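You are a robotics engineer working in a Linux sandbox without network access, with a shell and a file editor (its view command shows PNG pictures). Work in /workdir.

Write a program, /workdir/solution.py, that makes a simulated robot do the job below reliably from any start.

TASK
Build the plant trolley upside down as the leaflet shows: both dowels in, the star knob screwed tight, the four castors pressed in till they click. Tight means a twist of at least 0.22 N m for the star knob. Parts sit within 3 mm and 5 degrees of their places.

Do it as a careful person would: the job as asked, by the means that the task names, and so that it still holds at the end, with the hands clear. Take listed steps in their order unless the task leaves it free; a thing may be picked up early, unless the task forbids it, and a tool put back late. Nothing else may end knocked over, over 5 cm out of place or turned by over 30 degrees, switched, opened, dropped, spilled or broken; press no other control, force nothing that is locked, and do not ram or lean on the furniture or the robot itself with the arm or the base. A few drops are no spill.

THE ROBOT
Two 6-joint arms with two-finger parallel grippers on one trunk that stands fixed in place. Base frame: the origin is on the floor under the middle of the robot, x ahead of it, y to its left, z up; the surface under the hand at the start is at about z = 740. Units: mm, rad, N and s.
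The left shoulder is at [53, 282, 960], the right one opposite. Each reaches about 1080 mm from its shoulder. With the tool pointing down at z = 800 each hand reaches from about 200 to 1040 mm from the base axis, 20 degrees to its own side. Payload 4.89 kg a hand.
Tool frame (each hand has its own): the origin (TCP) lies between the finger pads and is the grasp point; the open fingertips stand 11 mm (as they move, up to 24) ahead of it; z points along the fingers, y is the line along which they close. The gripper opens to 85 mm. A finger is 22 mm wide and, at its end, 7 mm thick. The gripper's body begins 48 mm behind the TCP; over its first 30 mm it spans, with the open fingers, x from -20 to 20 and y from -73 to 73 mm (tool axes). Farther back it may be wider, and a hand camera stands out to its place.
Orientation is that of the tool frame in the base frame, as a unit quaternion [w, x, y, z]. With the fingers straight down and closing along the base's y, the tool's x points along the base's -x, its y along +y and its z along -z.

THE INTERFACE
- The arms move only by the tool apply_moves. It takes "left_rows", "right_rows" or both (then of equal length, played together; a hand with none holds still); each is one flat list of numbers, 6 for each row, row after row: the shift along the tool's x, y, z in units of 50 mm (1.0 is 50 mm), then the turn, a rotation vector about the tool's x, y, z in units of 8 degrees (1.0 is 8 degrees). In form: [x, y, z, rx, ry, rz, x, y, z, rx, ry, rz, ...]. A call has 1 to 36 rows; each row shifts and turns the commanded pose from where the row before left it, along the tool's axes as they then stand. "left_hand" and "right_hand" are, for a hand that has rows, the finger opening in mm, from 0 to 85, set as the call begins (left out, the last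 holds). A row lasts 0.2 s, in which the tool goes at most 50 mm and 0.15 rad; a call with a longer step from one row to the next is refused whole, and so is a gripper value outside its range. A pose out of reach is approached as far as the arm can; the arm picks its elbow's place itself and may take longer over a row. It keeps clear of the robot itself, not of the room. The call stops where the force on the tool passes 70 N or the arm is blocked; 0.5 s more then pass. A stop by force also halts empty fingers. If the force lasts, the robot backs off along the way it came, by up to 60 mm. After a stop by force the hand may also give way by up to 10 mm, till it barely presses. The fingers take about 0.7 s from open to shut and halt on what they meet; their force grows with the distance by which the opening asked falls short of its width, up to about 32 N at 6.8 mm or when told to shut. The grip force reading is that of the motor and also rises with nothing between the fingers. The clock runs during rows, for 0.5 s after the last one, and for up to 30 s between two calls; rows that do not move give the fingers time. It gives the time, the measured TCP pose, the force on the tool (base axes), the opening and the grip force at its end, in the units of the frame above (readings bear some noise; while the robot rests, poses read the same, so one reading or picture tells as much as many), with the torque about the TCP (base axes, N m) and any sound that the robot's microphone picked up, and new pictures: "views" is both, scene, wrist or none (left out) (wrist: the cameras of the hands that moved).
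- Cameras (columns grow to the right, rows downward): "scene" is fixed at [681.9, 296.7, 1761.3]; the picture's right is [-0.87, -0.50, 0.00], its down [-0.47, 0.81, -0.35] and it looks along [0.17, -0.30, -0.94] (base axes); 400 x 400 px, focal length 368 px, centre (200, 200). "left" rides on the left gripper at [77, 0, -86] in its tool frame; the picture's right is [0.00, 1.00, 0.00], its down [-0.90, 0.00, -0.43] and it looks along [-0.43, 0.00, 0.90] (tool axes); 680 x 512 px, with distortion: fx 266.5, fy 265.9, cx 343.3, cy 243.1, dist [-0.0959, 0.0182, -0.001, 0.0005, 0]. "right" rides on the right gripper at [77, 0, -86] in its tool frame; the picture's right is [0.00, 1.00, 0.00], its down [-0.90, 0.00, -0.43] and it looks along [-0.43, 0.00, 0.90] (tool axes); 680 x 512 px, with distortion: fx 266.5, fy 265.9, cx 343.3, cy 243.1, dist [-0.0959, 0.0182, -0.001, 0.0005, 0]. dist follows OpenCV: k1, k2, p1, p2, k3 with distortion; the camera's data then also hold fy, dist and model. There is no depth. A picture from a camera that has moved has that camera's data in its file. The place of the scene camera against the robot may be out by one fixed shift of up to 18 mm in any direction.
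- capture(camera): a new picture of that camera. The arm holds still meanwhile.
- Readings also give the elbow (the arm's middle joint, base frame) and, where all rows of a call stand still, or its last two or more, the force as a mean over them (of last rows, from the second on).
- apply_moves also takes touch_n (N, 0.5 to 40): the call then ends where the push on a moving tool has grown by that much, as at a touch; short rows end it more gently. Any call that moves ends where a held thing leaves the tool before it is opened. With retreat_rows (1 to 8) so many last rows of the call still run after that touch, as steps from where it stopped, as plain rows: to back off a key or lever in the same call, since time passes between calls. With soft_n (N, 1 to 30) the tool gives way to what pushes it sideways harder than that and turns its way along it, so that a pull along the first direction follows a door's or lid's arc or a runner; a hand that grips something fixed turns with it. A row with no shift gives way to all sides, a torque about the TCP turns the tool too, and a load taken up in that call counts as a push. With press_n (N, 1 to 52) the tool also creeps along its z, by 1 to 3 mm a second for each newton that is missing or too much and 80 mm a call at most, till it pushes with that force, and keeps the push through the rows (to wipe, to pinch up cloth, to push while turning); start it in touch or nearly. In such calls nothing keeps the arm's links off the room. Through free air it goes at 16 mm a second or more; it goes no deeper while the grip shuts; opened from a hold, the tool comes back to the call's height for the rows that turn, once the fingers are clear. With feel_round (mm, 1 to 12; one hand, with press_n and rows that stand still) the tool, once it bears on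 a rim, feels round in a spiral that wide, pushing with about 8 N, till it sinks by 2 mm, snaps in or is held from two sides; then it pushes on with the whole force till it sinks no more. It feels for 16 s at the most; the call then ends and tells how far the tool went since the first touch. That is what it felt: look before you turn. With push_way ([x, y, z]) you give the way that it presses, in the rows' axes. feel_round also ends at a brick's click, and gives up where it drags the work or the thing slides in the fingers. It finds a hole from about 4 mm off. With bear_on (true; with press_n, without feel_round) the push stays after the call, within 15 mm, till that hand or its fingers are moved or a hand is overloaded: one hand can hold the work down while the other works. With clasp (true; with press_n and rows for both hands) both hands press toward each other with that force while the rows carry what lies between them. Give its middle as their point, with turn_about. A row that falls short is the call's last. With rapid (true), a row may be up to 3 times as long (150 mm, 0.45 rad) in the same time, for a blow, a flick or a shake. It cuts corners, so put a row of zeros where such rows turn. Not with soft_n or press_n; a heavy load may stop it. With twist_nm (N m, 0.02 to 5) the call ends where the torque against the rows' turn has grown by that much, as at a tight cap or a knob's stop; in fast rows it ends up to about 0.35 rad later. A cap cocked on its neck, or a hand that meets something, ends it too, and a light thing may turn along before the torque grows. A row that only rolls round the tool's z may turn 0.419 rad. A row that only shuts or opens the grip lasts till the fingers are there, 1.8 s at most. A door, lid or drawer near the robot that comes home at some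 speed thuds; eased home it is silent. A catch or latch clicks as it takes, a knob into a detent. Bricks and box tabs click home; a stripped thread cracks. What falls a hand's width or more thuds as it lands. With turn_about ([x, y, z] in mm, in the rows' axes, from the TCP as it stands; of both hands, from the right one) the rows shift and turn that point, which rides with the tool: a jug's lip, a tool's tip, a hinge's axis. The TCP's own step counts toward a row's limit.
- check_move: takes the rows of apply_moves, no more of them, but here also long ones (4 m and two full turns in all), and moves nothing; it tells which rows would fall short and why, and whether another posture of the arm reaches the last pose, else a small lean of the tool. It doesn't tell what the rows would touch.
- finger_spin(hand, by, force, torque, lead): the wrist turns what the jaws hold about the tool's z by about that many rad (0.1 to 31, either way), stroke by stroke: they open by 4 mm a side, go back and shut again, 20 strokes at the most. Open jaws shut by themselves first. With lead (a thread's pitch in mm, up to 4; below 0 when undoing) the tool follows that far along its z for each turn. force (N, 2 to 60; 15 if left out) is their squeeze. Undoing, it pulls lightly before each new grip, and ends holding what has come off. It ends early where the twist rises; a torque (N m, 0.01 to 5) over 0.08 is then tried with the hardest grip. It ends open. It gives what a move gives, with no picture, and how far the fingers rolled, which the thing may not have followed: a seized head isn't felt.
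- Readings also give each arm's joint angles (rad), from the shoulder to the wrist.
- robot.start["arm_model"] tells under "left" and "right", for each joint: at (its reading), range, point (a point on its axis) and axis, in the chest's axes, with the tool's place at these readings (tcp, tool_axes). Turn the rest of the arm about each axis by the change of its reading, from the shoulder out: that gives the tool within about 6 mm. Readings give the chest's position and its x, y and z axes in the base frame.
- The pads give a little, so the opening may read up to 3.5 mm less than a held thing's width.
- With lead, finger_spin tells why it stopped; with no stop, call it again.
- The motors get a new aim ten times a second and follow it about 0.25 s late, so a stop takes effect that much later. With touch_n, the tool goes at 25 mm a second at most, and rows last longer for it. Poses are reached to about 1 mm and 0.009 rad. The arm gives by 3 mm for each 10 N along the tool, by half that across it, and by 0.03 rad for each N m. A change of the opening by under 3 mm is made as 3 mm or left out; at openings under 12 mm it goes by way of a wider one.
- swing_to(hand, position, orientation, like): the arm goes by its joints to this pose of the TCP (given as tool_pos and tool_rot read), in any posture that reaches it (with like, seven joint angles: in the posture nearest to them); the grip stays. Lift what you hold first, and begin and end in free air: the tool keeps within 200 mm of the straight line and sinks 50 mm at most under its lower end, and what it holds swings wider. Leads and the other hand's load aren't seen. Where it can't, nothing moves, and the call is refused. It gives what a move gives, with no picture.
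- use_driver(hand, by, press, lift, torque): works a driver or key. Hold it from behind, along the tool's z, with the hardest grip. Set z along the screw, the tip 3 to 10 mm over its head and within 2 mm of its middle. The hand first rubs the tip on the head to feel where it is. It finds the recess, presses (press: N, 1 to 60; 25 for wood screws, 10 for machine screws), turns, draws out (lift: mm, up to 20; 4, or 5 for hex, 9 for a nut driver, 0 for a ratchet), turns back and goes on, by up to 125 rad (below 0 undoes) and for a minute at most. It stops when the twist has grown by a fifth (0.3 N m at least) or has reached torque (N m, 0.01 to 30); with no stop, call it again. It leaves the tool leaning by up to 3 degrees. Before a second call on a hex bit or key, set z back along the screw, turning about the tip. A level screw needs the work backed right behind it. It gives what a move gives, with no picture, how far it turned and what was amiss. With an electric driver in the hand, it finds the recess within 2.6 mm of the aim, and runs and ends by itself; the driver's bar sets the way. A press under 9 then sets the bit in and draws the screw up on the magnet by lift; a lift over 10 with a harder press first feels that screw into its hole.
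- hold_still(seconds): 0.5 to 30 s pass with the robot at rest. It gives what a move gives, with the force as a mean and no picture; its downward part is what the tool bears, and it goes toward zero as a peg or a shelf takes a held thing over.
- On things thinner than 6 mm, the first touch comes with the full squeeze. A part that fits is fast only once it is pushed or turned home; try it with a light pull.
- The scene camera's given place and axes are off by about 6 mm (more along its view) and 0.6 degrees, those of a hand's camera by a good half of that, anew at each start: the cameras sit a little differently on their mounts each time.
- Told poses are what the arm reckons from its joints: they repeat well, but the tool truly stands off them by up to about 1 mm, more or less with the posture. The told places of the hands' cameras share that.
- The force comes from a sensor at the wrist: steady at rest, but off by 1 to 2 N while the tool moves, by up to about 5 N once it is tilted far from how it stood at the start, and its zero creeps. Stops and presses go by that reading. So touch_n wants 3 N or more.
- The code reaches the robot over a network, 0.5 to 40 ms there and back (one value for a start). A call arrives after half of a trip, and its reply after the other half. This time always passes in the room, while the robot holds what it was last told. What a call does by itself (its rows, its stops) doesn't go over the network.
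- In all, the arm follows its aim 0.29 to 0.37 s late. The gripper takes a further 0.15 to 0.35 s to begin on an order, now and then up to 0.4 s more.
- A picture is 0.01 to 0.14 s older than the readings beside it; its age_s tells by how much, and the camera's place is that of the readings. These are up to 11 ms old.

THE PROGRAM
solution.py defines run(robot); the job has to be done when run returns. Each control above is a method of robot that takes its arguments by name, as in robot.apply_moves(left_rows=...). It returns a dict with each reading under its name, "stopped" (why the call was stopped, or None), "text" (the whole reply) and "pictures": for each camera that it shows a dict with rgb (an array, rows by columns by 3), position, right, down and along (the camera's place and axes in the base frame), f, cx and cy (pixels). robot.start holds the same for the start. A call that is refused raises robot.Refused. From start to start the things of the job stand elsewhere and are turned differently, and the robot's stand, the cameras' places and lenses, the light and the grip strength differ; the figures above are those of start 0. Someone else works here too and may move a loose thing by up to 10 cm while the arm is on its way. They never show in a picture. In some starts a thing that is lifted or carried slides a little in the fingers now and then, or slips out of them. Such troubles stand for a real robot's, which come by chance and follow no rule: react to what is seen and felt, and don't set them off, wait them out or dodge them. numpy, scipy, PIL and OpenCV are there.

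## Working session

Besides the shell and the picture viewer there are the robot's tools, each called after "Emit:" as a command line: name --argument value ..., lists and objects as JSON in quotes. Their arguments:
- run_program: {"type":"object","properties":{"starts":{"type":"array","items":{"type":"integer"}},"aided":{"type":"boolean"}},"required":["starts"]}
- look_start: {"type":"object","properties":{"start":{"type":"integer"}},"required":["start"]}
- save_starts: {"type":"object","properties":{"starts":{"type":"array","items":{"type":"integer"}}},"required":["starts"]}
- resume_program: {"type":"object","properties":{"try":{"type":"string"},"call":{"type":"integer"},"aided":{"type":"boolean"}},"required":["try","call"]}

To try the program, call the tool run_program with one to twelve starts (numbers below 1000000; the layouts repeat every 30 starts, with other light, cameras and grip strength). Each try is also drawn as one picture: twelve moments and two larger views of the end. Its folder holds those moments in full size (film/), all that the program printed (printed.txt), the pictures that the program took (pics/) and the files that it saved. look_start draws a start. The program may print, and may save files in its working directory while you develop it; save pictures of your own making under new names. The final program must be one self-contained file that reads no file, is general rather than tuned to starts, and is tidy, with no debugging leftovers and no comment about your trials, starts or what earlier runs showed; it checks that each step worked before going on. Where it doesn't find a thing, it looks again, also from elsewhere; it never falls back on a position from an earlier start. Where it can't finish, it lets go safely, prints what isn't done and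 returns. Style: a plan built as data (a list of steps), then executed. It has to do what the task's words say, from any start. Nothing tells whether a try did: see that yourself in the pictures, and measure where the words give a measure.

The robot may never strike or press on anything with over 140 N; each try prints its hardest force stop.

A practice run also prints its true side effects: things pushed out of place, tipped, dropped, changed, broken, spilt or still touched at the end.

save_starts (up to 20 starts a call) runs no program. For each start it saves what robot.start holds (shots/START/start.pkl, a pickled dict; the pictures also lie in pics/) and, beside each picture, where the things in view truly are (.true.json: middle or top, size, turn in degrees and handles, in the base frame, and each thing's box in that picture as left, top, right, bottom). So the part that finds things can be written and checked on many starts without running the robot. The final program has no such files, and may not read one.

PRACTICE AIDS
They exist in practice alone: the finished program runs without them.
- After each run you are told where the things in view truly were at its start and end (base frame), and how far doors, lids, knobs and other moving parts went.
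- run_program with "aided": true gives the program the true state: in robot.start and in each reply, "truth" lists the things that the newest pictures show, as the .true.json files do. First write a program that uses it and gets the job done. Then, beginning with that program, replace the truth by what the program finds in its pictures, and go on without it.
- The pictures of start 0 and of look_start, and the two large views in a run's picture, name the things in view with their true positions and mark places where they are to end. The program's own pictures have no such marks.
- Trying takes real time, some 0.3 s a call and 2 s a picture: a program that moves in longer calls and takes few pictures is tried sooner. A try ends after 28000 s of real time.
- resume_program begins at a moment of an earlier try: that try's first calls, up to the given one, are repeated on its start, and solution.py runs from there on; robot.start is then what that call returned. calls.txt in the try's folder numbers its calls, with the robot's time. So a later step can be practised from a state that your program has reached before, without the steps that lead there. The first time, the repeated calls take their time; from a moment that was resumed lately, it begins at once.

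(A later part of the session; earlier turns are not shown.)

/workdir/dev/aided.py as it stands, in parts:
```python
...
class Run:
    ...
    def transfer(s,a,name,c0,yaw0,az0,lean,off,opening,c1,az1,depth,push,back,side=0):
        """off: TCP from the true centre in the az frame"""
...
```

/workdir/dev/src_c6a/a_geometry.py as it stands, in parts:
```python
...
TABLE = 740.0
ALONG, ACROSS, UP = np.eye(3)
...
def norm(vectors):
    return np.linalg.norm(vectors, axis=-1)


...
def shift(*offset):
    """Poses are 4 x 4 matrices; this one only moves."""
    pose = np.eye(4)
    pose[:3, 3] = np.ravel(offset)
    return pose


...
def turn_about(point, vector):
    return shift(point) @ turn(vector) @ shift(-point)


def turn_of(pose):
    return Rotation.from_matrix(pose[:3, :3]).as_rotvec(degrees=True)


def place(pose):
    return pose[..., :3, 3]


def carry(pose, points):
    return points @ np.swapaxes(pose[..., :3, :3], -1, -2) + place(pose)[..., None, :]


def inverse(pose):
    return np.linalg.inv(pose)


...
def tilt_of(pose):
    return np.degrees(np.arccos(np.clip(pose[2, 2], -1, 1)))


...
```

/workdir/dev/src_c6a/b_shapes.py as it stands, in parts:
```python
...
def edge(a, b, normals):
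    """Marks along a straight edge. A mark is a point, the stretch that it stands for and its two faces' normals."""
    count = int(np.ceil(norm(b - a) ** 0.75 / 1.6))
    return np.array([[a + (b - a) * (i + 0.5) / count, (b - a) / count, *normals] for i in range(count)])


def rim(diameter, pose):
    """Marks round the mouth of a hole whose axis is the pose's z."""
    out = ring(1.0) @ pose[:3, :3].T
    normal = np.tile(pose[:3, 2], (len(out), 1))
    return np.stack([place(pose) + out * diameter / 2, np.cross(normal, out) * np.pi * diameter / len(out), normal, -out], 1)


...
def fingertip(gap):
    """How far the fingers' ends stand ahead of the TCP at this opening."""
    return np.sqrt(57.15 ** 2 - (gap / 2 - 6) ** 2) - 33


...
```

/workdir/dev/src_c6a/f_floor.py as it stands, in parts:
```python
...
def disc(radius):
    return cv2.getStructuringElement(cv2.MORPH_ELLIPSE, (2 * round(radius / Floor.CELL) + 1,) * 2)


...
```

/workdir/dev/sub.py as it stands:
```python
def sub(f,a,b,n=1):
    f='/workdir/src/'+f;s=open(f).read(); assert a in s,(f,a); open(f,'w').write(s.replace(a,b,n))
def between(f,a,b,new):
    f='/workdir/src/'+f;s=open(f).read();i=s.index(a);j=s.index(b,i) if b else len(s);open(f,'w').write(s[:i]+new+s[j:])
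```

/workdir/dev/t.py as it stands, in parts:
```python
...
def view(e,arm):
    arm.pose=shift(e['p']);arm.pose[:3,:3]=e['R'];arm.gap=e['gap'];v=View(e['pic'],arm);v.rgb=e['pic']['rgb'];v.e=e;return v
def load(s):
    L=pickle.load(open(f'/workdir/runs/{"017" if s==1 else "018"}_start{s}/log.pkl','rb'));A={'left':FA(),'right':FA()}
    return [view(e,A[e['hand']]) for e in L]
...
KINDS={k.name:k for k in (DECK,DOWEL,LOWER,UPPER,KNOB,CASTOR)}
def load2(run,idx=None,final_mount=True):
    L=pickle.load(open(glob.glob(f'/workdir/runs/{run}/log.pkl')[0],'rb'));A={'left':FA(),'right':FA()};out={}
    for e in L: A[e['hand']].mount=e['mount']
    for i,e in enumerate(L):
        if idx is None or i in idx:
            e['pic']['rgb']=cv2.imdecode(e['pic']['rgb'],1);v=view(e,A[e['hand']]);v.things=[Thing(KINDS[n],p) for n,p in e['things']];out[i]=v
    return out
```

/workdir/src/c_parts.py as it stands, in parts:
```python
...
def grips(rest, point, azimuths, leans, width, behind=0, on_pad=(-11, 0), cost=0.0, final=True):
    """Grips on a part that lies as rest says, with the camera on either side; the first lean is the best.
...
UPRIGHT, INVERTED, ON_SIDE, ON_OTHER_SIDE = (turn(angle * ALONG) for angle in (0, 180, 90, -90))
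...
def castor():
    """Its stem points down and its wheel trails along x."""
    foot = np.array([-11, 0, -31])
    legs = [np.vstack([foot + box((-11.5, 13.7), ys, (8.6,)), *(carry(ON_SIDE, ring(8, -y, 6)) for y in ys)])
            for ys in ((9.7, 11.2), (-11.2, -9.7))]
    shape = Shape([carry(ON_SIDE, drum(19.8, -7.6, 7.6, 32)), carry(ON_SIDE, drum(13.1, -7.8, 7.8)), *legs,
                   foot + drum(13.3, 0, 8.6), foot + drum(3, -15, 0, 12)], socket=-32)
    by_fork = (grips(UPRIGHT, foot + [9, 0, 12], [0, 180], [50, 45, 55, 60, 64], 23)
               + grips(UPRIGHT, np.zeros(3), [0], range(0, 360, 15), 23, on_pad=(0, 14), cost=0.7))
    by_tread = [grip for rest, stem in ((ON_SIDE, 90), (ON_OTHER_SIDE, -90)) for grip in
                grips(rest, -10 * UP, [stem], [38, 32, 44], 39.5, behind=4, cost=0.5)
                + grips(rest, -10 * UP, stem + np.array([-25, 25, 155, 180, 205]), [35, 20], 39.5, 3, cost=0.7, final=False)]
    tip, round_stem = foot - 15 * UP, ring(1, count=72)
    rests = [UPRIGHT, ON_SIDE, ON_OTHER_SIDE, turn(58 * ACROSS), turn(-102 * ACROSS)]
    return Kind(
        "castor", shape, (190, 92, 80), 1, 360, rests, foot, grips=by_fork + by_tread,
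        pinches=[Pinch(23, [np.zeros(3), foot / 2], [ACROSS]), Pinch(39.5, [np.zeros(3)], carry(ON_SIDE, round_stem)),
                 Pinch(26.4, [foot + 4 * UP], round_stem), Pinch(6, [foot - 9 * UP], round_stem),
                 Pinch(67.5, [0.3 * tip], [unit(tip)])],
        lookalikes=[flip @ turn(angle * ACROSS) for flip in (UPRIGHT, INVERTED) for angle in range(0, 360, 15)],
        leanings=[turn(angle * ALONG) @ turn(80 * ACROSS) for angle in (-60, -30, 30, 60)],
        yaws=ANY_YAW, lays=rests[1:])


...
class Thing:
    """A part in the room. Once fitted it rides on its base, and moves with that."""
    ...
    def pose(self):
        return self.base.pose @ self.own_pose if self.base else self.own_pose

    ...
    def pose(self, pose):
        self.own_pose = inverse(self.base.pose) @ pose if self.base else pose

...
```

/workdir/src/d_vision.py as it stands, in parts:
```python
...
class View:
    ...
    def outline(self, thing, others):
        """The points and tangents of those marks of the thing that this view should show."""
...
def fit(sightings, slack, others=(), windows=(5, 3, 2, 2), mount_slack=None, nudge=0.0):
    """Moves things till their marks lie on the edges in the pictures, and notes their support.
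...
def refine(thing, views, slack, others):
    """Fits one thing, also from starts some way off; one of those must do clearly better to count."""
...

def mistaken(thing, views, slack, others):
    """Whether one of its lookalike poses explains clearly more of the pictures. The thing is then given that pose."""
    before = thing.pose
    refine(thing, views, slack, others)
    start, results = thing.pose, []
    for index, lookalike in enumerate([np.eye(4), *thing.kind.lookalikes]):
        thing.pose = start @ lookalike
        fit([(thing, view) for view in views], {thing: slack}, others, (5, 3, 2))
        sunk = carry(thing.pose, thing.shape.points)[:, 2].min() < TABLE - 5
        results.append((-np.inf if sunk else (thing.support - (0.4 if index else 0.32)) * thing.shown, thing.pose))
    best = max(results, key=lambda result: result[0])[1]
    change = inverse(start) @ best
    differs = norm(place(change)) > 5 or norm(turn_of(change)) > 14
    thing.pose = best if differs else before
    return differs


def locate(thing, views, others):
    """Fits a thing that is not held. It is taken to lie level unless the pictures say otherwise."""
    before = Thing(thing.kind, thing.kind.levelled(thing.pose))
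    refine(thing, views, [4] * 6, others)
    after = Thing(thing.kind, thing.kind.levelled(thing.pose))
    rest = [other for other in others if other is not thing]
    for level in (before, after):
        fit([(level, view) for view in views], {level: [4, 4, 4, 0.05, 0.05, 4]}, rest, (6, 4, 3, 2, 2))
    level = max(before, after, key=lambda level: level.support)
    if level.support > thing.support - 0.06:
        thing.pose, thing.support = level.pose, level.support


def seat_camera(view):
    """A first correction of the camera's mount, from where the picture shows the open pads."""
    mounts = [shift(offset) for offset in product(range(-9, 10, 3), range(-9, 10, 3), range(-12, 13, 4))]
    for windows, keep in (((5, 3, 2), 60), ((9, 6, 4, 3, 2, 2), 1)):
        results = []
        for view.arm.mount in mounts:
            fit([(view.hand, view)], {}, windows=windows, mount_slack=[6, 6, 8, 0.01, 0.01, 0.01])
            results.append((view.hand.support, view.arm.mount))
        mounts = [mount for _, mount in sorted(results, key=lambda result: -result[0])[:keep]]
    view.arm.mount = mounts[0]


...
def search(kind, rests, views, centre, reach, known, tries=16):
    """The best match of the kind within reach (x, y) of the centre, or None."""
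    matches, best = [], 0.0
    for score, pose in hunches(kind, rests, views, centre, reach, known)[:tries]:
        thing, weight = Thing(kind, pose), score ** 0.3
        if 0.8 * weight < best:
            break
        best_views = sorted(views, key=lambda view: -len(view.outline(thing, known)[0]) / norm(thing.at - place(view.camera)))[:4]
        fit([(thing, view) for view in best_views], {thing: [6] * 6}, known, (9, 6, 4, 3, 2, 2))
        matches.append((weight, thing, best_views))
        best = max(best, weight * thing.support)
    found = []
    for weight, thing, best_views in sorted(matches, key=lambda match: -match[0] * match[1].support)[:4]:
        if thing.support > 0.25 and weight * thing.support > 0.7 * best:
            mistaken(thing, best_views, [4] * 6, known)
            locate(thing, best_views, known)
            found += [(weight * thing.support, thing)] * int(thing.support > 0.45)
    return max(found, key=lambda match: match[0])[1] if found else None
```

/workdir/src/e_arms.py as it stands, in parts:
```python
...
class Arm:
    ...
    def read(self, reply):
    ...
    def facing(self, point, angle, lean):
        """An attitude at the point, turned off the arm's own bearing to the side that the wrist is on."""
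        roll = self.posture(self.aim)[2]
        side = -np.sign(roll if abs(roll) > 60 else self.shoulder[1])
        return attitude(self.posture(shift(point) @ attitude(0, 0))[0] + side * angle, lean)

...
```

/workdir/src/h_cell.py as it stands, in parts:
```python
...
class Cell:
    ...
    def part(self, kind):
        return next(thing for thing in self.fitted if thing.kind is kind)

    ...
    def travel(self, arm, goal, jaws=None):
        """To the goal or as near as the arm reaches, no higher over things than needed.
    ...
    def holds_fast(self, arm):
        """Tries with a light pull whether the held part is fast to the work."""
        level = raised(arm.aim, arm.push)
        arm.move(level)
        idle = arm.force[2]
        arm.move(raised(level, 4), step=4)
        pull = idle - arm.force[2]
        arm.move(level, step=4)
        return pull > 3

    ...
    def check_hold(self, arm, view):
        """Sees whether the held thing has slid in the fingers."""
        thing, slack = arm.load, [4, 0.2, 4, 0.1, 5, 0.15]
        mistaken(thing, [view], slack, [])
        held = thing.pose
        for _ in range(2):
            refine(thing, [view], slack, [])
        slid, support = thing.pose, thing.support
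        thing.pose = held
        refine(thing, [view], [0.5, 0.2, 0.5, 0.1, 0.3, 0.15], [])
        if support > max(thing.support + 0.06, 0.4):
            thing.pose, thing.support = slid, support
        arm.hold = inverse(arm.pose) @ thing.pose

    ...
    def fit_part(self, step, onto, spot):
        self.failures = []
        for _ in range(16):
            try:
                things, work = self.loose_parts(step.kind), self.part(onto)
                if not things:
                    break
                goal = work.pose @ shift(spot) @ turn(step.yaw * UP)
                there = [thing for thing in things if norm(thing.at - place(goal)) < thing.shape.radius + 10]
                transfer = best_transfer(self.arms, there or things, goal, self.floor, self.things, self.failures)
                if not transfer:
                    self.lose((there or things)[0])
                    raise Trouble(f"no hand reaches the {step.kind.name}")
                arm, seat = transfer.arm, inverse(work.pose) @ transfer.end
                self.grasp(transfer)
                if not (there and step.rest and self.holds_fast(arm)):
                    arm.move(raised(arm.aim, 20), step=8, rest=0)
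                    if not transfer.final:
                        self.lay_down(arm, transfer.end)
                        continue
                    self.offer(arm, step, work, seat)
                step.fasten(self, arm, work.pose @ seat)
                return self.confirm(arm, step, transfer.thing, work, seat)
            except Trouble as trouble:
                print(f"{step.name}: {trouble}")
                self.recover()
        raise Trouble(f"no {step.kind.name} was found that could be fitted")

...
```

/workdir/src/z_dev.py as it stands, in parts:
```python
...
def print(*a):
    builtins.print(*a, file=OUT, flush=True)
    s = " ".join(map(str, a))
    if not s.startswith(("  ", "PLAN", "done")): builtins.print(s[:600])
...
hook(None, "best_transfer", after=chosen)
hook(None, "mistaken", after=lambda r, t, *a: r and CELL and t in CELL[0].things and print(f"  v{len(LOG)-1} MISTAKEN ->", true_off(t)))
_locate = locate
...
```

View /tmp/m.png

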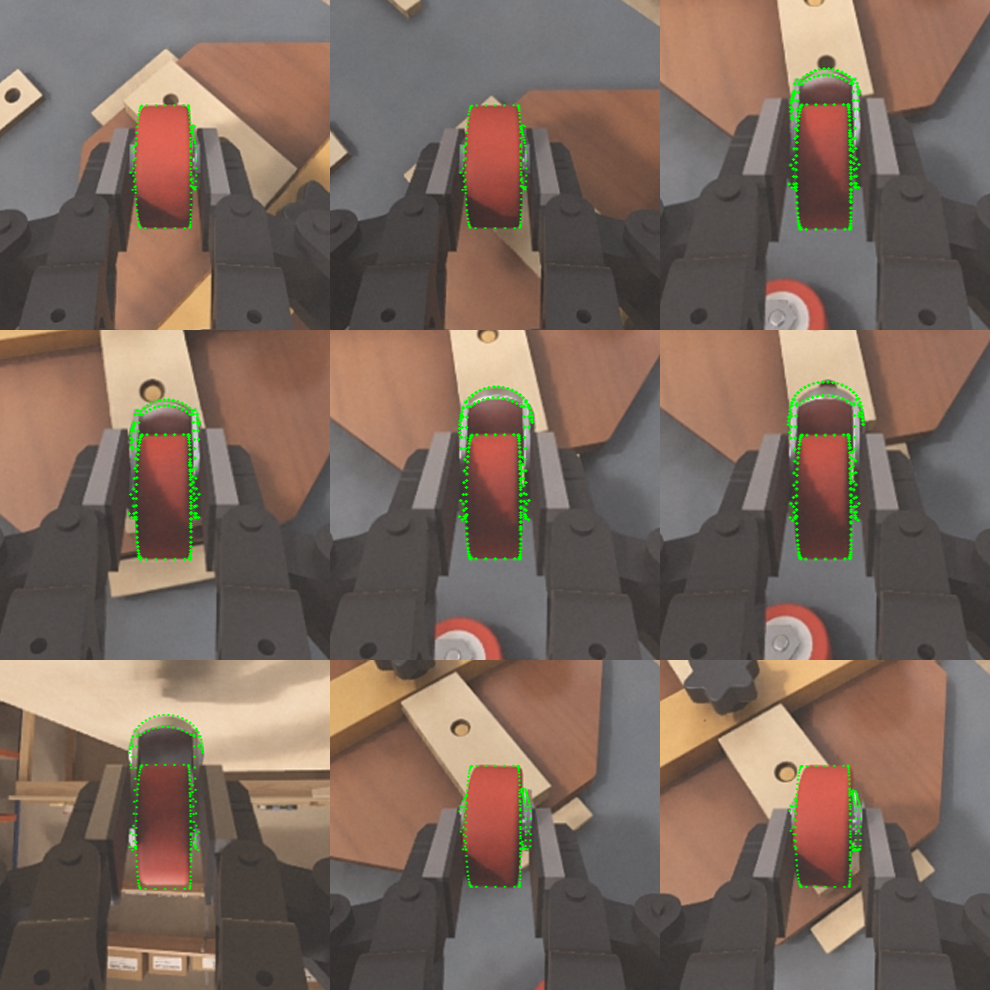

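```bash
cd /workdir; cat > dev/e19.py <<'E'
exec(open('/workdir/dev/t.py').read())
from multiprocessing import Pool
import os
NAMES = {"deck": "trolley deck", "dowel": "locating dowel", "castor": "stem castor"}
TC={"star knob": (0, 0, -5.2), "castor": (-2.25, 0, -13.1)}
slack=[4, 0.2, 4, 0.1, 5, 0.15]
def job(run):
    cv2.setNumThreads(1)
    L=pickle.load(open(f'/workdir/runs/{run}/log.pkl','rb')); idx=[i for i,e in enumerate(L) if e.get('load')]
    V=load2(run,idx); out=[]
    for i,v in V.items():
        n,h=v.e['load']; v.arm.pose=v.hand.pose; t=Thing(KINDS[n],v.hand.pose@h); v.arm.load=t
        refine(t,[v],slack,[]); s=t.pose; h=inverse(v.hand.pose)@s; R=[]; t0=time.time()
        tr=[x for x in v.e['truth'] if x['name']==NAMES.get(n,n)]
        def err(p):
            if not tr: return None
            c=carry(p,np.array([TC.get(n,(0,0,0))],float))[0]; x=min(tr,key=lambda x:norm(np.array(x['centre'])-c)); return round(float(norm(c-x['centre'])),1),round(tilt_of(p)),x['tilt']
        for x,z,a in product(range(-16,17,8),range(-16,17,8),range(-60,61,20)):
            idn=not(x or z or a)
            t.pose=v.hand.pose@shift(x,0,z)@turn_about(place(h),a*ACROSS)@h
            fit([(t,v)],{t:slack},[],(5,3,2))
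            R.append(((t.support-(.32 if idn else .4))*t.shown,idn,t.support,t.pose))
        b=max(R,key=lambda r:r[0]); I=[r for r in R if r[1]][0]; ch=inverse(s)@b[3]
        d=norm(place(ch))>5 or norm(turn_of(ch))>14
        e0=err(I[3])
        if d or (e0 and e0[0]>5): out.append(f"{run} v{i} {n} differs {d} id {I[0]:.0f} {I[2]:.2f} {e0} -> {b[0]:.0f} {b[2]:.2f} {err(b[3])} t {time.time()-t0:.1f}")
    return len(V),out
runs=sorted(os.path.basename(r) for r in glob.glob('/workdir/runs/02[789]_*')+glob.glob('/workdir/runs/030_*'))
with Pool(os.cpu_count()) as p:
    N=0
    for n,o in p.imap(job,runs):
        N+=n
        for l in o: print(l,flush=True)
print(N)
E
nproc; time OMP_NUM_THREADS=1 OPENBLAS_NUM_THREADS=1 python dev/e19.py
```

```text
2
027_start12 v16 dowel differs False id 5 0.71 (6.3, 1, 1) -> 5 0.71 (6.3, 1, 1) t 0.8
027_start12 v51 castor differs True id 5 0.36 (22.4, 14, 40) -> 15 0.50 (1.0, 45, 40) t 1.4
027_start12 v52 castor differs False id 36 0.60 (12.2, 4, 50) -> 36 0.60 (12.2, 4, 50) t 1.4
027_start12 v53 castor differs False id 33 0.60 (9.8, 9, 55) -> 33 0.60 (9.8, 9, 55) t 1.2
027_start16 v16 dowel differs False id 5 0.71 (7.5, 1, 1) -> 5 0.71 (7.5, 1, 1) t 0.7
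027_start16 v21 dowel differs False id 5 0.70 (5.4, 1, 3) -> 5 0.70 (5.4, 1, 3) t 0.8
027_start16 v22 dowel differs False id 5 0.70 (7.9, 1, 3) -> 5 0.70 (7.9, 1, 3) t 0.8
027_start21 v22 dowel differs True id 2 0.51 (1.0, 0, 1) -> 3 0.50 (22.3, 20, 1) t 1.0
028_start18 v27 dowel differs False id 5 0.71 (6.1, 1, 1) -> 5 0.71 (6.1, 1, 1) t 0.8
028_start18 v112 castor differs False id 20 0.46 (13.2, 6, 1) -> 20 0.46 (13.2, 6, 1) t 1.6
028_start20 v24 dowel differs True id 3 0.50 (0.4, 0, 1) -> 3 0.63 (23.4, 1, 1) t 0.8
028_start20 v29 dowel differs True id 4 0.60 (7.5, 11, 1) -> 5 0.59 (11.9, 24, 1) t 0.8
028_start24 v29 dowel differs True id 3 0.44 (8.6, 4, 178) -> 3 0.48 (25.6, 41, 178) t 0.8
028_start24 v54 upper batten differs False id 68 0.73 (26.3, 0, 0) -> 68 0.73 (26.3, 0, 0) t 1.3
028_start24 v55 upper batten differs True id 69 0.73 (22.4, 0, 0) -> 75 0.90 (1.9, 0, 0) t 1.3
028_start24 v56 upper batten differs False id 58 0.65 (23.6, 8, 8) -> 58 0.65 (23.6, 8, 8) t 1.4
028_start24 v57 upper batten differs False id 73 0.73 (24.2, 0, 0) -> 73 0.73 (24.2, 0, 0) t 1.4
028_start24 v58 upper batten differs False id 65 0.79 (25.0, 10, 10) -> 65 0.79 (25.0, 10, 10) t 1.4
028_start24 v59 upper batten differs False id 60 0.70 (33.5, 2, 2) -> 60 0.70 (33.5, 2, 2) t 1.4
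028_start24 v62 upper batten differs False id 67 0.73 (29.7, 0, 0) -> 67 0.73 (29.7, 0, 0) t 1.4
028_start24 v63 upper batten differs False id 62 0.70 (29.9, 1, 1) -> 62 0.70 (29.9, 1, 1) t 1.4
028_start24 v64 upper batten differs False id 60 0.64 (30.0, 10, 10) -> 60 0.64 (30.0, 10, 10) t 1.4
028_start24 v65 upper batten differs False id 70 0.71 (32.3, 0, 0) -> 70 0.71 (32.3, 0, 0) t 1.2
028_start24 v66 upper batten differs False id 64 0.73 (25.3, 11, 11) -> 64 0.73 (25.3, 11, 11) t 1.1
028_start24 v67 upper batten differs False id 66 0.76 (30.8, 0, 1) -> 66 0.76 (30.8, 0, 1) t 1.3
028_start24 v70 upper batten differs True id 63 0.70 (24.2, 0, 0) -> 75 0.90 (1.8, 0, 0) t 1.4
028_start24 v71 upper batten differs False id 62 0.70 (25.0, 0, 0) -> 62 0.70 (25.0, 0, 0) t 1.2
028_start24 v72 upper batten differs True id 56 0.63 (23.1, 9, 9) -> 57 0.75 (6.0, 9, 9) t 1.3
028_start24 v119 castor differs True id 39 0.73 (3.9, 1, 3) -> 43 0.71 (6.0, 42, 3) t 1.4
028_start24 v130 castor differs True id 47 0.77 (2.5, 1, 10) -> 50 0.71 (6.7, 39, 10) t 1.3
028_start24 v132 castor differs True id 48 0.77 (2.5, 1, 11) -> 48 0.70 (7.6, 39, 11) t 1.5
028_start24 v133 castor differs True id 46 0.75 (2.6, 2, 11) -> 48 0.69 (7.0, 39, 11) t 1.3
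028_start24 v147 castor differs True id 45 0.75 (1.5, 1, 12) -> 46 0.69 (7.3, 39, 12) t 1.4
028_start24 v149 castor differs True id 45 0.74 (3.3, 3, 12) -> 50 0.71 (6.5, 38, 12) t 1.4
028_start24 v150 castor differs True id 47 0.76 (2.0, 1, 11) -> 49 0.70 (7.1, 38, 11) t 1.4
028_start24 v151 castor differs True id 46 0.76 (3.0, 3, 12) -> 49 0.70 (7.1, 38, 12) t 1.4
028_start24 v174 castor differs False id 28 0.46 (6.0, 106, 91) -> 28 0.46 (6.0, 106, 91) t 1.4
028_start24 v177 castor differs False id 44 0.74 (8.3, 8, 47) -> 44 0.74 (8.3, 8, 47) t 1.3
028_start24 v178 castor differs False id 39 0.73 (9.1, 2, 55) -> 39 0.73 (9.1, 2, 55) t 1.3
028_start24 v179 castor differs False id 38 0.67 (15.0, 106, 21) -> 38 0.67 (15.0, 106, 21) t 1.3
028_start25 v23 dowel differs False id 5 0.68 (5.1, 0, 1) -> 5 0.68 (5.1, 0, 1) t 0.8
028_start25 v30 dowel differs False id 6 0.75 (6.5, 0, 1) -> 6 0.75 (6.5, 0, 1) t 0.9
029_start24 v109 castor differs False id 23 0.49 (6.8, 2, 5) -> 23 0.49 (6.8, 2, 5) t 1.5
029_start26 v20 dowel differs False id 5 0.68 (5.8, 1, 3) -> 5 0.68 (5.8, 1, 3) t 0.8
029_start27 v31 dowel differs True id 2 0.44 (2.5, 1, 178) -> 4 0.53 (14.4, 25, 178) t 1.0
029_start27 v35 dowel differs True id 3 0.54 (4.0, 0, 180) -> 4 0.58 (21.9, 22, 180) t 0.9
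029_start28 v22 dowel differs False id 5 0.72 (5.1, 0, 1) -> 5 0.72 (5.1, 0, 1) t 0.5
029_start29 v19 dowel differs False id 6 0.75 (5.8, 1, 0) -> 6 0.75 (5.8, 1, 0) t 0.8
029_start29 v29 dowel differs False id 7 0.75 (5.2, 1, 1) -> 7 0.75 (5.2, 1, 1) t 0.7
029_start30 v93 castor differs True id 42 0.71 (13.0, 103, 49) -> 45 0.64 (2.6, 47, 49) t 1.5
030_start24 v25 dowel differs True id 1 0.35 (2.1, 1, 0) -> 4 0.57 (18.6, 21, 0) t 0.9
030_start24 v72 castor differs False id 29 0.51 (7.6, 8, 1) -> 29 0.51 (7.6, 8, 1) t 1.6
030_start28 v19 dowel differs False id 5 0.71 (5.8, 0, 1) -> 5 0.71 (5.8, 0, 1) t 0.7
030_start30 v79 castor differs True id 21 0.52 (15.0, 3, 41) -> 54 0.73 (1.4, 39, 41) t 0.9
030_start30 v80 castor differs True id 28 0.58 (15.3, 7, 41) -> 40 0.64 (3.2, 37, 41) t 0.9
030_start30 v81 castor differs True id 22 0.52 (15.2, 3, 56) -> 36 0.61 (1.4, 59, 56) t 0.9
030_start30 v82 castor differs True id 19 0.50 (15.2, 1, 53) -> 32 0.58 (2.4, 61, 53) t 0.9
030_start30 v83 castor differs True id 23 0.53 (12.6, 3, 55) -> 36 0.61 (2.0, 58, 55) t 0.8
030_start30 v84 castor differs True id 21 0.51 (12.3, 3, 55) -> 29 0.56 (2.2, 62, 55) t 0.9
030_start30 v85 castor differs True id 25 0.52 (13.0, 97, 46) -> 34 0.60 (7.1, 53, 46) t 0.9
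030_start30 v88 castor differs True id 17 0.45 (5.6, 6, 2) -> 26 0.57 (3.4, 19, 2) t 0.9
454
real	5m6.796s
user	9m41.305s
sys	0m3.486s
```

```bash
cd /workdir; python - <<'E'
import glob,re
# pull readings of the knob's light pull
for f in sorted(glob.glob('runs/02[5-9]_*/dev.txt')+glob.glob('runs/030_*/dev.txt')):
    L=[l for l in open(f) if ' T[' in l]
    F=lambda l:float(re.search(r'F\[([^\]]*)\]',l).group(1).split()[2]); E=lambda l:float(re.search(r' e\[([^\]]*)\]',l).group(1).split()[2])
    if len(L)>7: print(f[5:17], [round(F(L[i])-F(L[i+1]),1) for i in (0,4)], [E(L[i+1]) for i in (0,4)], end=' | ')
E
```

```text
026_start18/ [0.3, 8.1] [0.1, -2.6] | 026_start19/ [1.0, 1.2] [-0.6, -1.0] | 026_start20/ [0.2, 7.9] [0.0, -2.5] | 027_start12/ [0.3, 8.5] [-0.0, -2.5] | 027_start16/ [1.2, 8.2] [0.0, -2.5] | 027_start17/ [0.8, 7.9] [0.1, -2.6] | 027_start21/ [1.2, 6.1] [0.1, -3.5] | 027_start22/ [0.4, 10.1] [0.0, -2.9] | 027_start23/ [1.1, 7.2] [0.0, -2.2] | 028_start18/ [1.1, 6.9] [0.2, -2.0] | 028_start20/ [0.8, 8.6] [0.2, -2.5] | 028_start24/ [0.6, 9.6] [0.1, -3.5] | 028_start25/ [0.7, 9.7] [0.0, -3.6] | 029_start24/ [0.8, 8.0] [0.1, -2.6] | 029_start26/ [0.9, 7.7] [0.7, -2.5] | 029_start27/ [0.5, 8.1] [-0.2, -2.4] | 029_start28/ [0.9, 8.1] [-0.1, -1.6] | 029_start29/ [0.8, 8.1] [-0.1, -2.5] | 029_start30/ [0.6, 7.8] [0.2, -2.3] | 030_start20/ [0.8, 8.3] [0.2, -2.1] | 030_start24/ [0.9, 7.9] [-0.0, -2.2] | 030_start28/ [0.6, 8.4] [0.1, -2.3] | 030_start30/ [0.5, 7.1] [-0.1, -2.4] | 
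```

```bash
cd /workdir; cat dev/sub.py; python - <<'E'
from dev.sub import *
between("d_vision.py","def mistaken(","def locate(",'''def mistaken(thing, views, slack, others, slides=()):
    """Whether another pose explains clearly more of the pictures. The thing is then given that pose.

    Its lookalike poses are tried and, if it fits poorly as it is, the given slides.
    """
    before = thing.pose
    refine(thing, views, slack, others)
    start, results = thing.pose, []
    trials = [(start, 0.32, 0)] + [(start @ lookalike, 0.4, 0) for lookalike in thing.kind.lookalikes]
    if thing.support < 0.65:
        trials += [(slide @ start, 0.4, 7) for slide in slides]
    for pose, by_chance, handicap in trials:
        thing.pose = pose
        fit([(thing, view) for view in views], {thing: slack}, others, (5, 3, 2))
        sunk = carry(thing.pose, thing.shape.points)[:, 2].min() < TABLE - 5
        results.append((-np.inf if sunk else (thing.support - by_chance) * thing.shown - handicap, thing.pose))
    best = max(results, key=lambda result: result[0])[1]
    change = inverse(start) @ best
    differs = norm(place(change)) > 5 or norm(turn_of(change)) > 14
    thing.pose = best if differs else before
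    return differs


''')
sub("h_cell.py","""        mistaken(thing, [view], slack, [])
        held""","""        slides = [arm.pose @ shift(x, 0, z) @ turn_about(place(arm.hold), angle * ACROSS) @ inverse(arm.pose)
                  for x, z, angle in product(range(-16, 17, 8), range(-16, 17, 8), range(-60, 61, 20))]
        mistaken(thing, [view], slack, [], slides)
        held""")
sub("h_cell.py","return pull > 3","return pull > 4")
sub("h_cell.py","""                if not (there and step.rest and self.holds_fast(arm)):""","""                begun = there and step.rest and transfer.final and tilt_of(transfer.thing.pose) < 15
                if not (begun and self.holds_fast(arm)):""")
E
grep -n "def locate" -B3 src/d_vision.py; sed -i 's/hook(None, "mistaken", after=lambda r, t, \*a:/hook(None, "mistaken", after=lambda r, t, *a:/' src/z_dev.py; dev/build.sh dev
```

```text
def sub(f,a,b,n=1):
    f='/workdir/src/'+f;s=open(f).read(); assert a in s,(f,a); open(f,'w').write(s.replace(a,b,n))
def between(f,a,b,new):
    f='/workdir/src/'+f;s=open(f).read();i=s.index(a);j=s.index(b,i) if b else len(s);open(f,'w').write(s[:i]+new+s[j:])
195-    return differs
196-
197-
198:def locate(thing, views, others):
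1578 solution.py
```

```bash
cd /workdir; awk 'length>120{print FILENAME":"FNR": "length": "$0}' src/[a-y]_*.py; python -m pyflakes --version; grep -n "yaws\|stroke\b" src/h_cell.py | head -5
```

```text
src/b_shapes.py:29: 125:     return np.stack([place(pose) + out * diameter / 2, np.cross(normal, out) * np.pi * diameter / len(out), normal, -out], 1)
src/b_shapes.py:92: 124:         marks += [edge(strip[a], strip[b], (ALONG, UP)) for a, b in ((0, 1), (2, 3), (0, 2), (1, 3)) + ((0, 2), (1, 3)) * 2]
src/c_parts.py:100: 123:     askew = [replace(grip, approach=turn_about(place(grip.tool), slant * UP) @ grip.tool, cost=grip.cost + abs(slant) / 60)
src/c_parts.py:138: 125:                 + grips(rest, -10 * UP, stem + np.array([-25, 25, 155, 180, 205]), [35, 20], 39.5, 3, cost=0.7, final=False)]
src/d_vision.py:144: 127:         rows, misses, hits = [np.diag(1 / spread)], [-change / spread], {thing: np.array([0.0, 3.0]) for thing, _ in sightings}
src/d_vision.py:146: 134:             points, tangents = (np.vstack(column) for column in zip(*(view.outline(part, others) for part in (thing, *thing.riders))))
src/d_vision.py:270: 130:         best_views = sorted(views, key=lambda view: -len(view.outline(thing, known)[0]) / norm(thing.at - place(view.camera)))[:4]
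src/f_floor.py:24: 128:         """Tells the mat that the deck lies on and the bare table by their colours. Anything else on the mat is a low holder."""
src/f_floor.py:31: 124:         patches, under_deck, extent = cv2.morphologyEx(mat, cv2.MORPH_OPEN, disc(5)), np.zeros_like(mat), np.zeros_like(mat)
src/g_planner.py:56: 128:             in_the_way = (np.abs(x) < 13) & (z < fingertip(pinch.width) + 1.5) & (np.abs(y) > pinch.width / 2 + 1.2) | (z < -40)
src/h_cell.py:69: 127:         self.travel(arm, shift(point) @ arm.facing(point, angle, 32) @ shift(-15, 0, -distance), jaws=None if arm.load else 85)
src/h_cell.py:132: 130:             thing = search(kind, [*kind.rests, *kind.leanings] if any_rest else kind.rests[:1], views, centre, reach, self.things)
src/h_cell.py:398: 121:             raise Trouble(f"the {thing.kind.name} sits {max(aside, above):.1f} mm and {askew:.0f} degrees off its place")
src/h_cell.py:434: 124:         for onto, spot in sorted(step.places, key=lambda entry: -norm((self.part(entry[0]).pose @ shift(entry[1]))[:2, 3])):
336:        """Turns the held knob clockwise, stroke by stroke, till it pries the jaws apart or holds the wrist back.
338:        Either takes about 0.5 N m. Each stroke begins with the hand as it grips the knob in the pose home.
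340:        knob, grip, stroke = arm.load, arm.grip, arm.load.kind.stroke
351:            arm.move(*arc(0, stroke, push=4))
353:                arm.move(*arc(stroke, 0, push=-6))
python3.13: No module named pyflakes
```

```bash
cd /workdir; python - <<'E'
from dev.sub import *
sub("b_shapes.py","""    normal = np.tile(pose[:3, 2], (len(out), 1))
    return np.stack([place(pose) + out * diameter / 2, np.cross(normal, out) * np.pi * diameter / len(out), normal, -out], 1)""",
"""    normal = np.tile(pose[:3, 2], (len(out), 1))
    stretch = np.cross(normal, out) * np.pi * diameter / len(out)
    return np.stack([place(pose) + out * diameter / 2, stretch, normal, -out], 1)""")
sub("b_shapes.py","""        marks += [edge(strip[a], strip[b], (ALONG, UP)) for a, b in ((0, 1), (2, 3), (0, 2), (1, 3)) + ((0, 2), (1, 3)) * 2]""",
"""        borders = [(0, 1), (2, 3)] + [(0, 2), (1, 3)] * 3     # the short ones count threefold
        marks += [edge(strip[a], strip[b], (ALONG, UP)) for a, b in borders]""")
sub("c_parts.py","""    askew = [replace(grip, approach=turn_about(place(grip.tool), slant * UP) @ grip.tool, cost=grip.cost + abs(slant) / 60)
             for grip, slant in product(square, range(-18, 19, 6))]""",
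"""    askew = [replace(grip, approach=turn_about(place(grip.tool), slant * UP) @ grip.tool,
                     cost=grip.cost + abs(slant) / 60)
             for grip, slant in product(square, range(-18, 19, 6))]""")
sub("c_parts.py","""    by_tread = [grip for rest, stem in ((ON_SIDE, 90), (ON_OTHER_SIDE, -90)) for grip in
                grips(rest, -10 * UP, [stem], [38, 32, 44], 39.5, behind=4, cost=0.5)
                + grips(rest, -10 * UP, stem + np.array([-25, 25, 155, 180, 205]), [35, 20], 39.5, 3, cost=0.7, final=False)]""",
"""    by_tread = []
    for rest, stem in ((ON_SIDE, 90), (ON_OTHER_SIDE, -90)):
        other_ways = stem + np.array([-25, 25, 155, 180, 205])
        by_tread += grips(rest, -10 * UP, [stem], [38, 32, 44], 39.5, behind=4, cost=0.5)
        by_tread += grips(rest, -10 * UP, other_ways, [35, 20], 39.5, behind=3, cost=0.7, final=False)""")
sub("d_vision.py","""        rows, misses, hits = [np.diag(1 / spread)], [-change / spread], {thing: np.array([0.0, 3.0]) for thing, _ in sightings}
""","""        rows, misses = [np.diag(1 / spread)], [-change / spread]
        hits = {thing: np.array([0.0, 3.0]) for thing, _ in sightings}
""")
sub("d_vision.py","""            points, tangents = (np.vstack(column) for column in zip(*(view.outline(part, others) for part in (thing, *thing.riders))))
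""","""            outlines = [view.outline(part, others) for part in (thing, *thing.riders)]
            points, tangents = map(np.vstack, zip(*outlines))
""")
sub("d_vision.py","""        best_views = sorted(views, key=lambda view: -len(view.outline(thing, known)[0]) / norm(thing.at - place(view.camera)))[:4]
""","""        merits = [len(view.outline(thing, known)[0]) / norm(thing.at - place(view.camera)) for view in views]
        best_views = [views[index] for index in np.argsort(np.negative(merits), kind="stable")[:4]]
""")
sub("d_vision.py","""        for view.arm.mount in mounts:
""","""        for mount in mounts:
            view.arm.mount = mount
""")
sub("d_vision.py","""            found += [(weight * thing.support, thing)] * int(thing.support > 0.45)
""","""            if thing.support > 0.45:
                found.append((weight * thing.support, thing))
""")
sub("f_floor.py",'''"""Tells the mat that the deck lies on and the bare table by their colours. Anything else on the mat is a low holder."""''',
'''"""Tells the deck's mat and the bare table by their colours. Anything else on the mat is a low holder."""''')
sub("f_floor.py","""        patches, under_deck, extent = cv2.morphologyEx(mat, cv2.MORPH_OPEN, disc(5)), np.zeros_like(mat), np.zeros_like(mat)
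""","""        patches = cv2.morphologyEx(mat, cv2.MORPH_OPEN, disc(5))
        under_deck, extent = np.zeros_like(mat), np.zeros_like(mat)
""")
sub("g_planner.py","""            in_the_way = (np.abs(x) < 13) & (z < fingertip(pinch.width) + 1.5) & (np.abs(y) > pinch.width / 2 + 1.2) | (z < -40)
""","""            by_the_pads = (np.abs(x) < 13) & (z < fingertip(pinch.width) + 1.5)
            in_the_way = by_the_pads & (np.abs(y) > pinch.width / 2 + 1.2) | (z < -40)
""")
sub("h_cell.py","""        self.travel(arm, shift(point) @ arm.facing(point, angle, 32) @ shift(-15, 0, -distance), jaws=None if arm.load else 85)
""","""        tool = shift(point) @ arm.facing(point, angle, 32) @ shift(-15, 0, -distance)
        self.travel(arm, tool, jaws=None if arm.load else 85)
""")
sub("h_cell.py","""            thing = search(kind, [*kind.rests, *kind.leanings] if any_rest else kind.rests[:1], views, centre, reach, self.things)
""","""            rests = [*kind.rests, *kind.leanings] if any_rest else kind.rests[:1]
            thing = search(kind, rests, views, centre, reach, self.things)
""")
sub("h_cell.py","""f"the {thing.kind.name} sits {max(aside, above):.1f} mm and {askew:.0f} degrees off its place\"""","""f"the {thing.kind.name} sits {max(aside, above):.1f} mm and {askew:.0f} degrees off\"""")
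sub("h_cell.py","""        for onto, spot in sorted(step.places, key=lambda entry: -norm((self.part(entry[0]).pose @ shift(entry[1]))[:2, 3])):
""","""        def distance(entry):
            return norm(place(self.part(entry[0]).pose @ shift(entry[1]))[:2])

        for onto, spot in sorted(step.places, key=distance, reverse=True):
""")
E
awk 'length>120{print FILENAME":"FNR": "length}' src/[a-y]_*.py; dev/build.sh dev
```

```text
1595 solution.py
```

Emit:
run_program --starts '[31,62,93,124,155,186]'

```text
start 31: the program ran to its end; ended at 801 s after 352 calls; force stops 0; side effects: none; picture: runs/031_start31/film.png
truly, at the start (base frame, mm): lower batten middle [935.0, 302.0, 774.0], turned 0.0 degrees; upper batten middle [935.0, 388.0, 774.0], turned 0.0 degrees; locating dowel middle [840.0, 230.0, 768.0], turned -90.0 degrees; locating dowel middle [900.0, 230.0, 768.0], turned -90.0 degrees; star knob middle [850.0, -130.0, 766.0], turned 0.0 degrees; stem castor middle [845.0, -224.0, 790.0], turned -90.0 degrees; stem castor middle [845.0, -309.0, 790.0], turned -90.0 degrees; stem castor middle [925.0, -224.0, 790.0], turned -90.0 degrees; stem castor middle [925.0, -309.0, 790.0], turned -90.0 degrees
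truly, at the end (base frame, mm): lower batten middle [966.0, 39.0, 779.0], turned -92.0 degrees; upper batten middle [966.0, 39.0, 779.0], turned -2.0 degrees; locating dowel middle [968.0, 100.0, 773.0], turned -100.0 degrees; star knob middle [965.0, 40.0, 799.0], turned -5.0 degrees; stem castor middle [1073.0, 31.0, 806.0], turned -32.0 degrees; stem castor middle [868.0, 35.0, 806.0], turned -77.0 degrees; stem castor middle [963.0, 134.0, 806.0], turned -137.0 degrees; stem castor middle [961.0, -69.0, 806.0], turned -97.0 degrees; seat cover middle [962.0, -519.0, 798.0], its own corners [[832.0, -636.0, 799.0], [1080.0, -641.0, 799.0], [1087.0, -409.0, 799.0], [839.0, -404.0, 799.0]], 100% lying open; stool seat board middle [960.0, -520.0, 789.0], turned 0.0 degrees
truly, parts that move: island right top drawer slides from 0 (shut) to 351 (open) mm: 0 at the start, 0 to 0 on the way, 0 at the end
calls 352 views 67 cpu 120

start 62: the program ran to its end; ended at 900 s after 390 calls; force stops 0; side effects: none; picture: runs/031_start62/film.png
truly, at the start (base frame, mm): lower batten middle [935.0, 302.0, 774.0], turned 0.0 degrees; upper batten middle [935.0, 388.0, 774.0], turned 0.0 degrees; locating dowel middle [840.0, 230.0, 768.0], turned -90.0 degrees; locating dowel middle [900.0, 230.0, 768.0], turned -90.0 degrees; star knob middle [850.0, -130.0, 766.0], turned 0.0 degrees; stem castor middle [845.0, -224.0, 790.0], turned -90.0 degrees; stem castor middle [845.0, -309.0, 790.0], turned -90.0 degrees; stem castor middle [925.0, -224.0, 790.0], turned -90.0 degrees; stem castor middle [925.0, -309.0, 790.0], turned -90.0 degrees; trolley deck middle [965.0, 40.0, 776.0], turned -90.0 degrees
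truly, at the end (base frame, mm): lower batten middle [965.0, 39.0, 779.0], turned -92.0 degrees; upper batten middle [966.0, 39.0, 779.0], turned -2.0 degrees; locating dowel middle [967.0, 100.0, 773.0], turned -102.0 degrees; star knob middle [965.0, 40.0, 799.0], turned -6.0 degrees; stem castor middle [1073.0, 31.0, 806.0], turned -31.0 degrees; stem castor middle [960.0, -69.0, 806.0], turned -102.0 degrees; stem castor middle [963.0, 134.0, 806.0], turned -137.0 degrees; stem castor middle [863.0, 35.0, 806.0], turned -112.0 degrees; seat cover middle [962.0, -519.0, 798.0], its own corners [[832.0, -636.0, 799.0], [1080.0, -641.0, 799.0], [1087.0, -409.0, 799.0], [839.0, -404.0, 799.0]], 100% lying open; stool seat board middle [960.0, -520.0, 789.0], turned 0.0 degrees
truly, parts that move: island right top drawer slides from 0 (shut) to 351 (open) mm: 0 at the start, 0 to 0 on the way, 0 at the end
press in the castors: the castor has slid too far in the fingers
press in the castors: the castor has slid too far in the fingers
calls 390 views 75 cpu 128

start 93: the program ran to its end; ended at 835 s after 367 calls; force stops 0; side effects: none; picture: runs/031_start93/film.png
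truly, at the start (base frame, mm): lower batten middle [935.0, 302.0, 774.0], turned 0.0 degrees; upper batten middle [935.0, 388.0, 774.0], turned 0.0 degrees; locating dowel middle [840.0, 230.0, 768.0], turned -90.0 degrees; locating dowel middle [900.0, 230.0, 768.0], turned -90.0 degrees; star knob middle [850.0, -130.0, 766.0], turned 0.0 degrees; stem castor middle [845.0, -224.0, 790.0], turned -90.0 degrees; stem castor middle [845.0, -309.0, 790.0], turned -90.0 degrees; stem castor middle [925.0, -224.0, 790.0], turned -90.0 degrees; stem castor middle [925.0, -309.0, 790.0], turned -90.0 degrees
truly, at the end (base frame, mm): lower batten middle [966.0, 40.0, 779.0], turned -92.0 degrees; upper batten middle [966.0, 39.0, 779.0], turned -2.0 degrees; locating dowel middle [968.0, 100.0, 773.0], turned -104.0 degrees; star knob middle [965.0, 40.0, 799.0], turned -2.0 degrees; stem castor middle [1073.0, 31.0, 806.0], turned -32.0 degrees; stem castor middle [868.0, 35.0, 806.0], turned -77.0 degrees; stem castor middle [963.0, 134.0, 806.0], turned -137.0 degrees; stem castor middle [961.0, -69.0, 806.0], turned -97.0 degrees; seat cover middle [962.0, -519.0, 798.0], its own corners [[832.0, -636.0, 799.0], [1080.0, -641.0, 799.0], [1087.0, -409.0, 799.0], [839.0, -404.0, 799.0]], 100% lying open; stool seat board middle [960.0, -520.0, 789.0], turned 0.0 degrees
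truly, parts that move: island right top drawer slides from 0 (shut) to 351 (open) mm: 0 at the start, 0 to 0 on the way, 0 at the end
calls 367 views 67 cpu 114

start 124: the program ran to its end; ended at 851 s after 360 calls; force stops 0; side effects: none; picture: runs/031_start124/film.png
truly, at the start (base frame, mm): lower batten middle [935.0, 302.0, 774.0], turned 0.0 degrees; upper batten middle [935.0, 388.0, 774.0], turned 0.0 degrees; locating dowel middle [840.0, 230.0, 768.0], turned -90.0 degrees; locating dowel middle [900.0, 230.0, 768.0], turned -90.0 degrees; star knob middle [850.0, -130.0, 766.0], turned 0.0 degrees; stem castor middle [845.0, -224.0, 790.0], turned -90.0 degrees; stem castor middle [845.0, -309.0, 790.0], turned -90.0 degrees; stem castor middle [925.0, -224.0, 790.0], turned -90.0 degrees; stem castor middle [925.0, -309.0, 790.0], turned -90.0 degrees
truly, at the end (base frame, mm): lower batten middle [964.0, 40.0, 779.0], turned -92.0 degrees; upper batten middle [965.0, 39.0, 779.0], turned -2.0 degrees; locating dowel middle [967.0, 100.0, 773.0], turned -98.0 degrees; star knob middle [965.0, 40.0, 799.0], turned -7.0 degrees; stem castor middle [1072.0, 30.0, 806.0], turned -32.0 degrees; stem castor middle [867.0, 35.0, 806.0], turned -77.0 degrees; stem castor middle [962.0, 134.0, 806.0], turned -138.0 degrees; stem castor middle [959.0, -69.0, 806.0], turned -97.0 degrees; seat cover middle [962.0, -519.0, 798.0], its own corners [[832.0, -636.0, 799.0], [1080.0, -641.0, 799.0], [1087.0, -409.0, 799.0], [839.0, -404.0, 799.0]], 100% lying open; stool seat board middle [960.0, -520.0, 789.0], turned 0.0 degrees
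truly, parts that move: island right top drawer slides from 0 (shut) to 351 (open) mm: 0 at the start, 0 to 0 on the way, 0 at the end
calls 360 views 67 cpu 117

start 155: the program ran to its end; ended at 832 s after 360 calls; force stops 0; side effects: none; picture: runs/031_start155/film.png
truly, at the start (base frame, mm): lower batten middle [935.0, 302.0, 774.0], turned 0.0 degrees; upper batten middle [935.0, 388.0, 774.0], turned 0.0 degrees; locating dowel middle [840.0, 230.0, 768.0], turned -90.0 degrees; locating dowel middle [900.0, 230.0, 768.0], turned -90.0 degrees; star knob middle [850.0, -130.0, 766.0], turned 0.0 degrees; stem castor middle [845.0, -224.0, 790.0], turned -90.0 degrees; stem castor middle [845.0, -309.0, 790.0], turned -90.0 degrees; stem castor middle [925.0, -224.0, 790.0], turned -90.0 degrees; stem castor middle [925.0, -309.0, 790.0], turned -90.0 degrees
truly, at the end (base frame, mm): lower batten middle [965.0, 41.0, 779.0], turned -92.0 degrees; upper batten middle [965.0, 40.0, 779.0], turned -3.0 degrees; locating dowel middle [967.0, 100.0, 773.0], turned -98.0 degrees; star knob middle [965.0, 40.0, 799.0], turned -8.0 degrees; stem castor middle [1072.0, 31.0, 806.0], turned -32.0 degrees; stem castor middle [867.0, 36.0, 806.0], turned -77.0 degrees; stem castor middle [963.0, 135.0, 806.0], turned -137.0 degrees; stem castor middle [960.0, -68.0, 806.0], turned -97.0 degrees; seat cover middle [962.0, -519.0, 798.0], its own corners [[832.0, -636.0, 799.0], [1080.0, -641.0, 799.0], [1087.0, -409.0, 799.0], [839.0, -404.0, 799.0]], 100% lying open; stool seat board middle [960.0, -520.0, 789.0], turned 0.0 degrees
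truly, parts that move: island right top drawer slides from 0 (shut) to 351 (open) mm: 0 at the start, 0 to 0 on the way, 0 at the end
calls 360 views 67 cpu 121

start 186: the program ran to its end; ended at 825 s after 368 calls; force stops 0; side effects: none; picture: runs/031_start186/film.png
truly, at the start (base frame, mm): lower batten middle [935.0, 302.0, 774.0], turned 0.0 degrees; upper batten middle [935.0, 388.0, 774.0], turned 0.0 degrees; locating dowel middle [840.0, 230.0, 768.0], turned -90.0 degrees; locating dowel middle [900.0, 230.0, 768.0], turned -90.0 degrees; star knob middle [850.0, -130.0, 766.0], turned 0.0 degrees; stem castor middle [845.0, -224.0, 790.0], turned -90.0 degrees; stem castor middle [845.0, -309.0, 790.0], turned -90.0 degrees; stem castor middle [925.0, -224.0, 790.0], turned -90.0 degrees; stem castor middle [925.0, -309.0, 790.0], turned -90.0 degrees
truly, at the end (base frame, mm): lower batten middle [965.0, 40.0, 779.0], turned -92.0 degrees; upper batten middle [965.0, 39.0, 779.0], turned -3.0 degrees; locating dowel middle [968.0, 100.0, 773.0], turned -85.0 degrees; star knob middle [965.0, 40.0, 799.0], turned -6.0 degrees; stem castor middle [1072.0, 30.0, 806.0], turned -32.0 degrees; stem castor middle [867.0, 36.0, 806.0], turned -77.0 degrees; stem castor middle [963.0, 134.0, 806.0], turned -138.0 degrees; stem castor middle [960.0, -69.0, 806.0], turned -97.0 degrees; seat cover middle [962.0, -519.0, 798.0], its own corners [[832.0, -636.0, 799.0], [1080.0, -641.0, 799.0], [1087.0, -409.0, 799.0], [839.0, -404.0, 799.0]], 100% lying open; stool seat board middle [960.0, -520.0, 789.0], turned 0.0 degrees
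truly, parts that move: island right top drawer slides from 0 (shut) to 351 (open) mm: 0 at the start, 0 to 0 on the way, 0 at the end
calls 368 views 67 cpu 116
```

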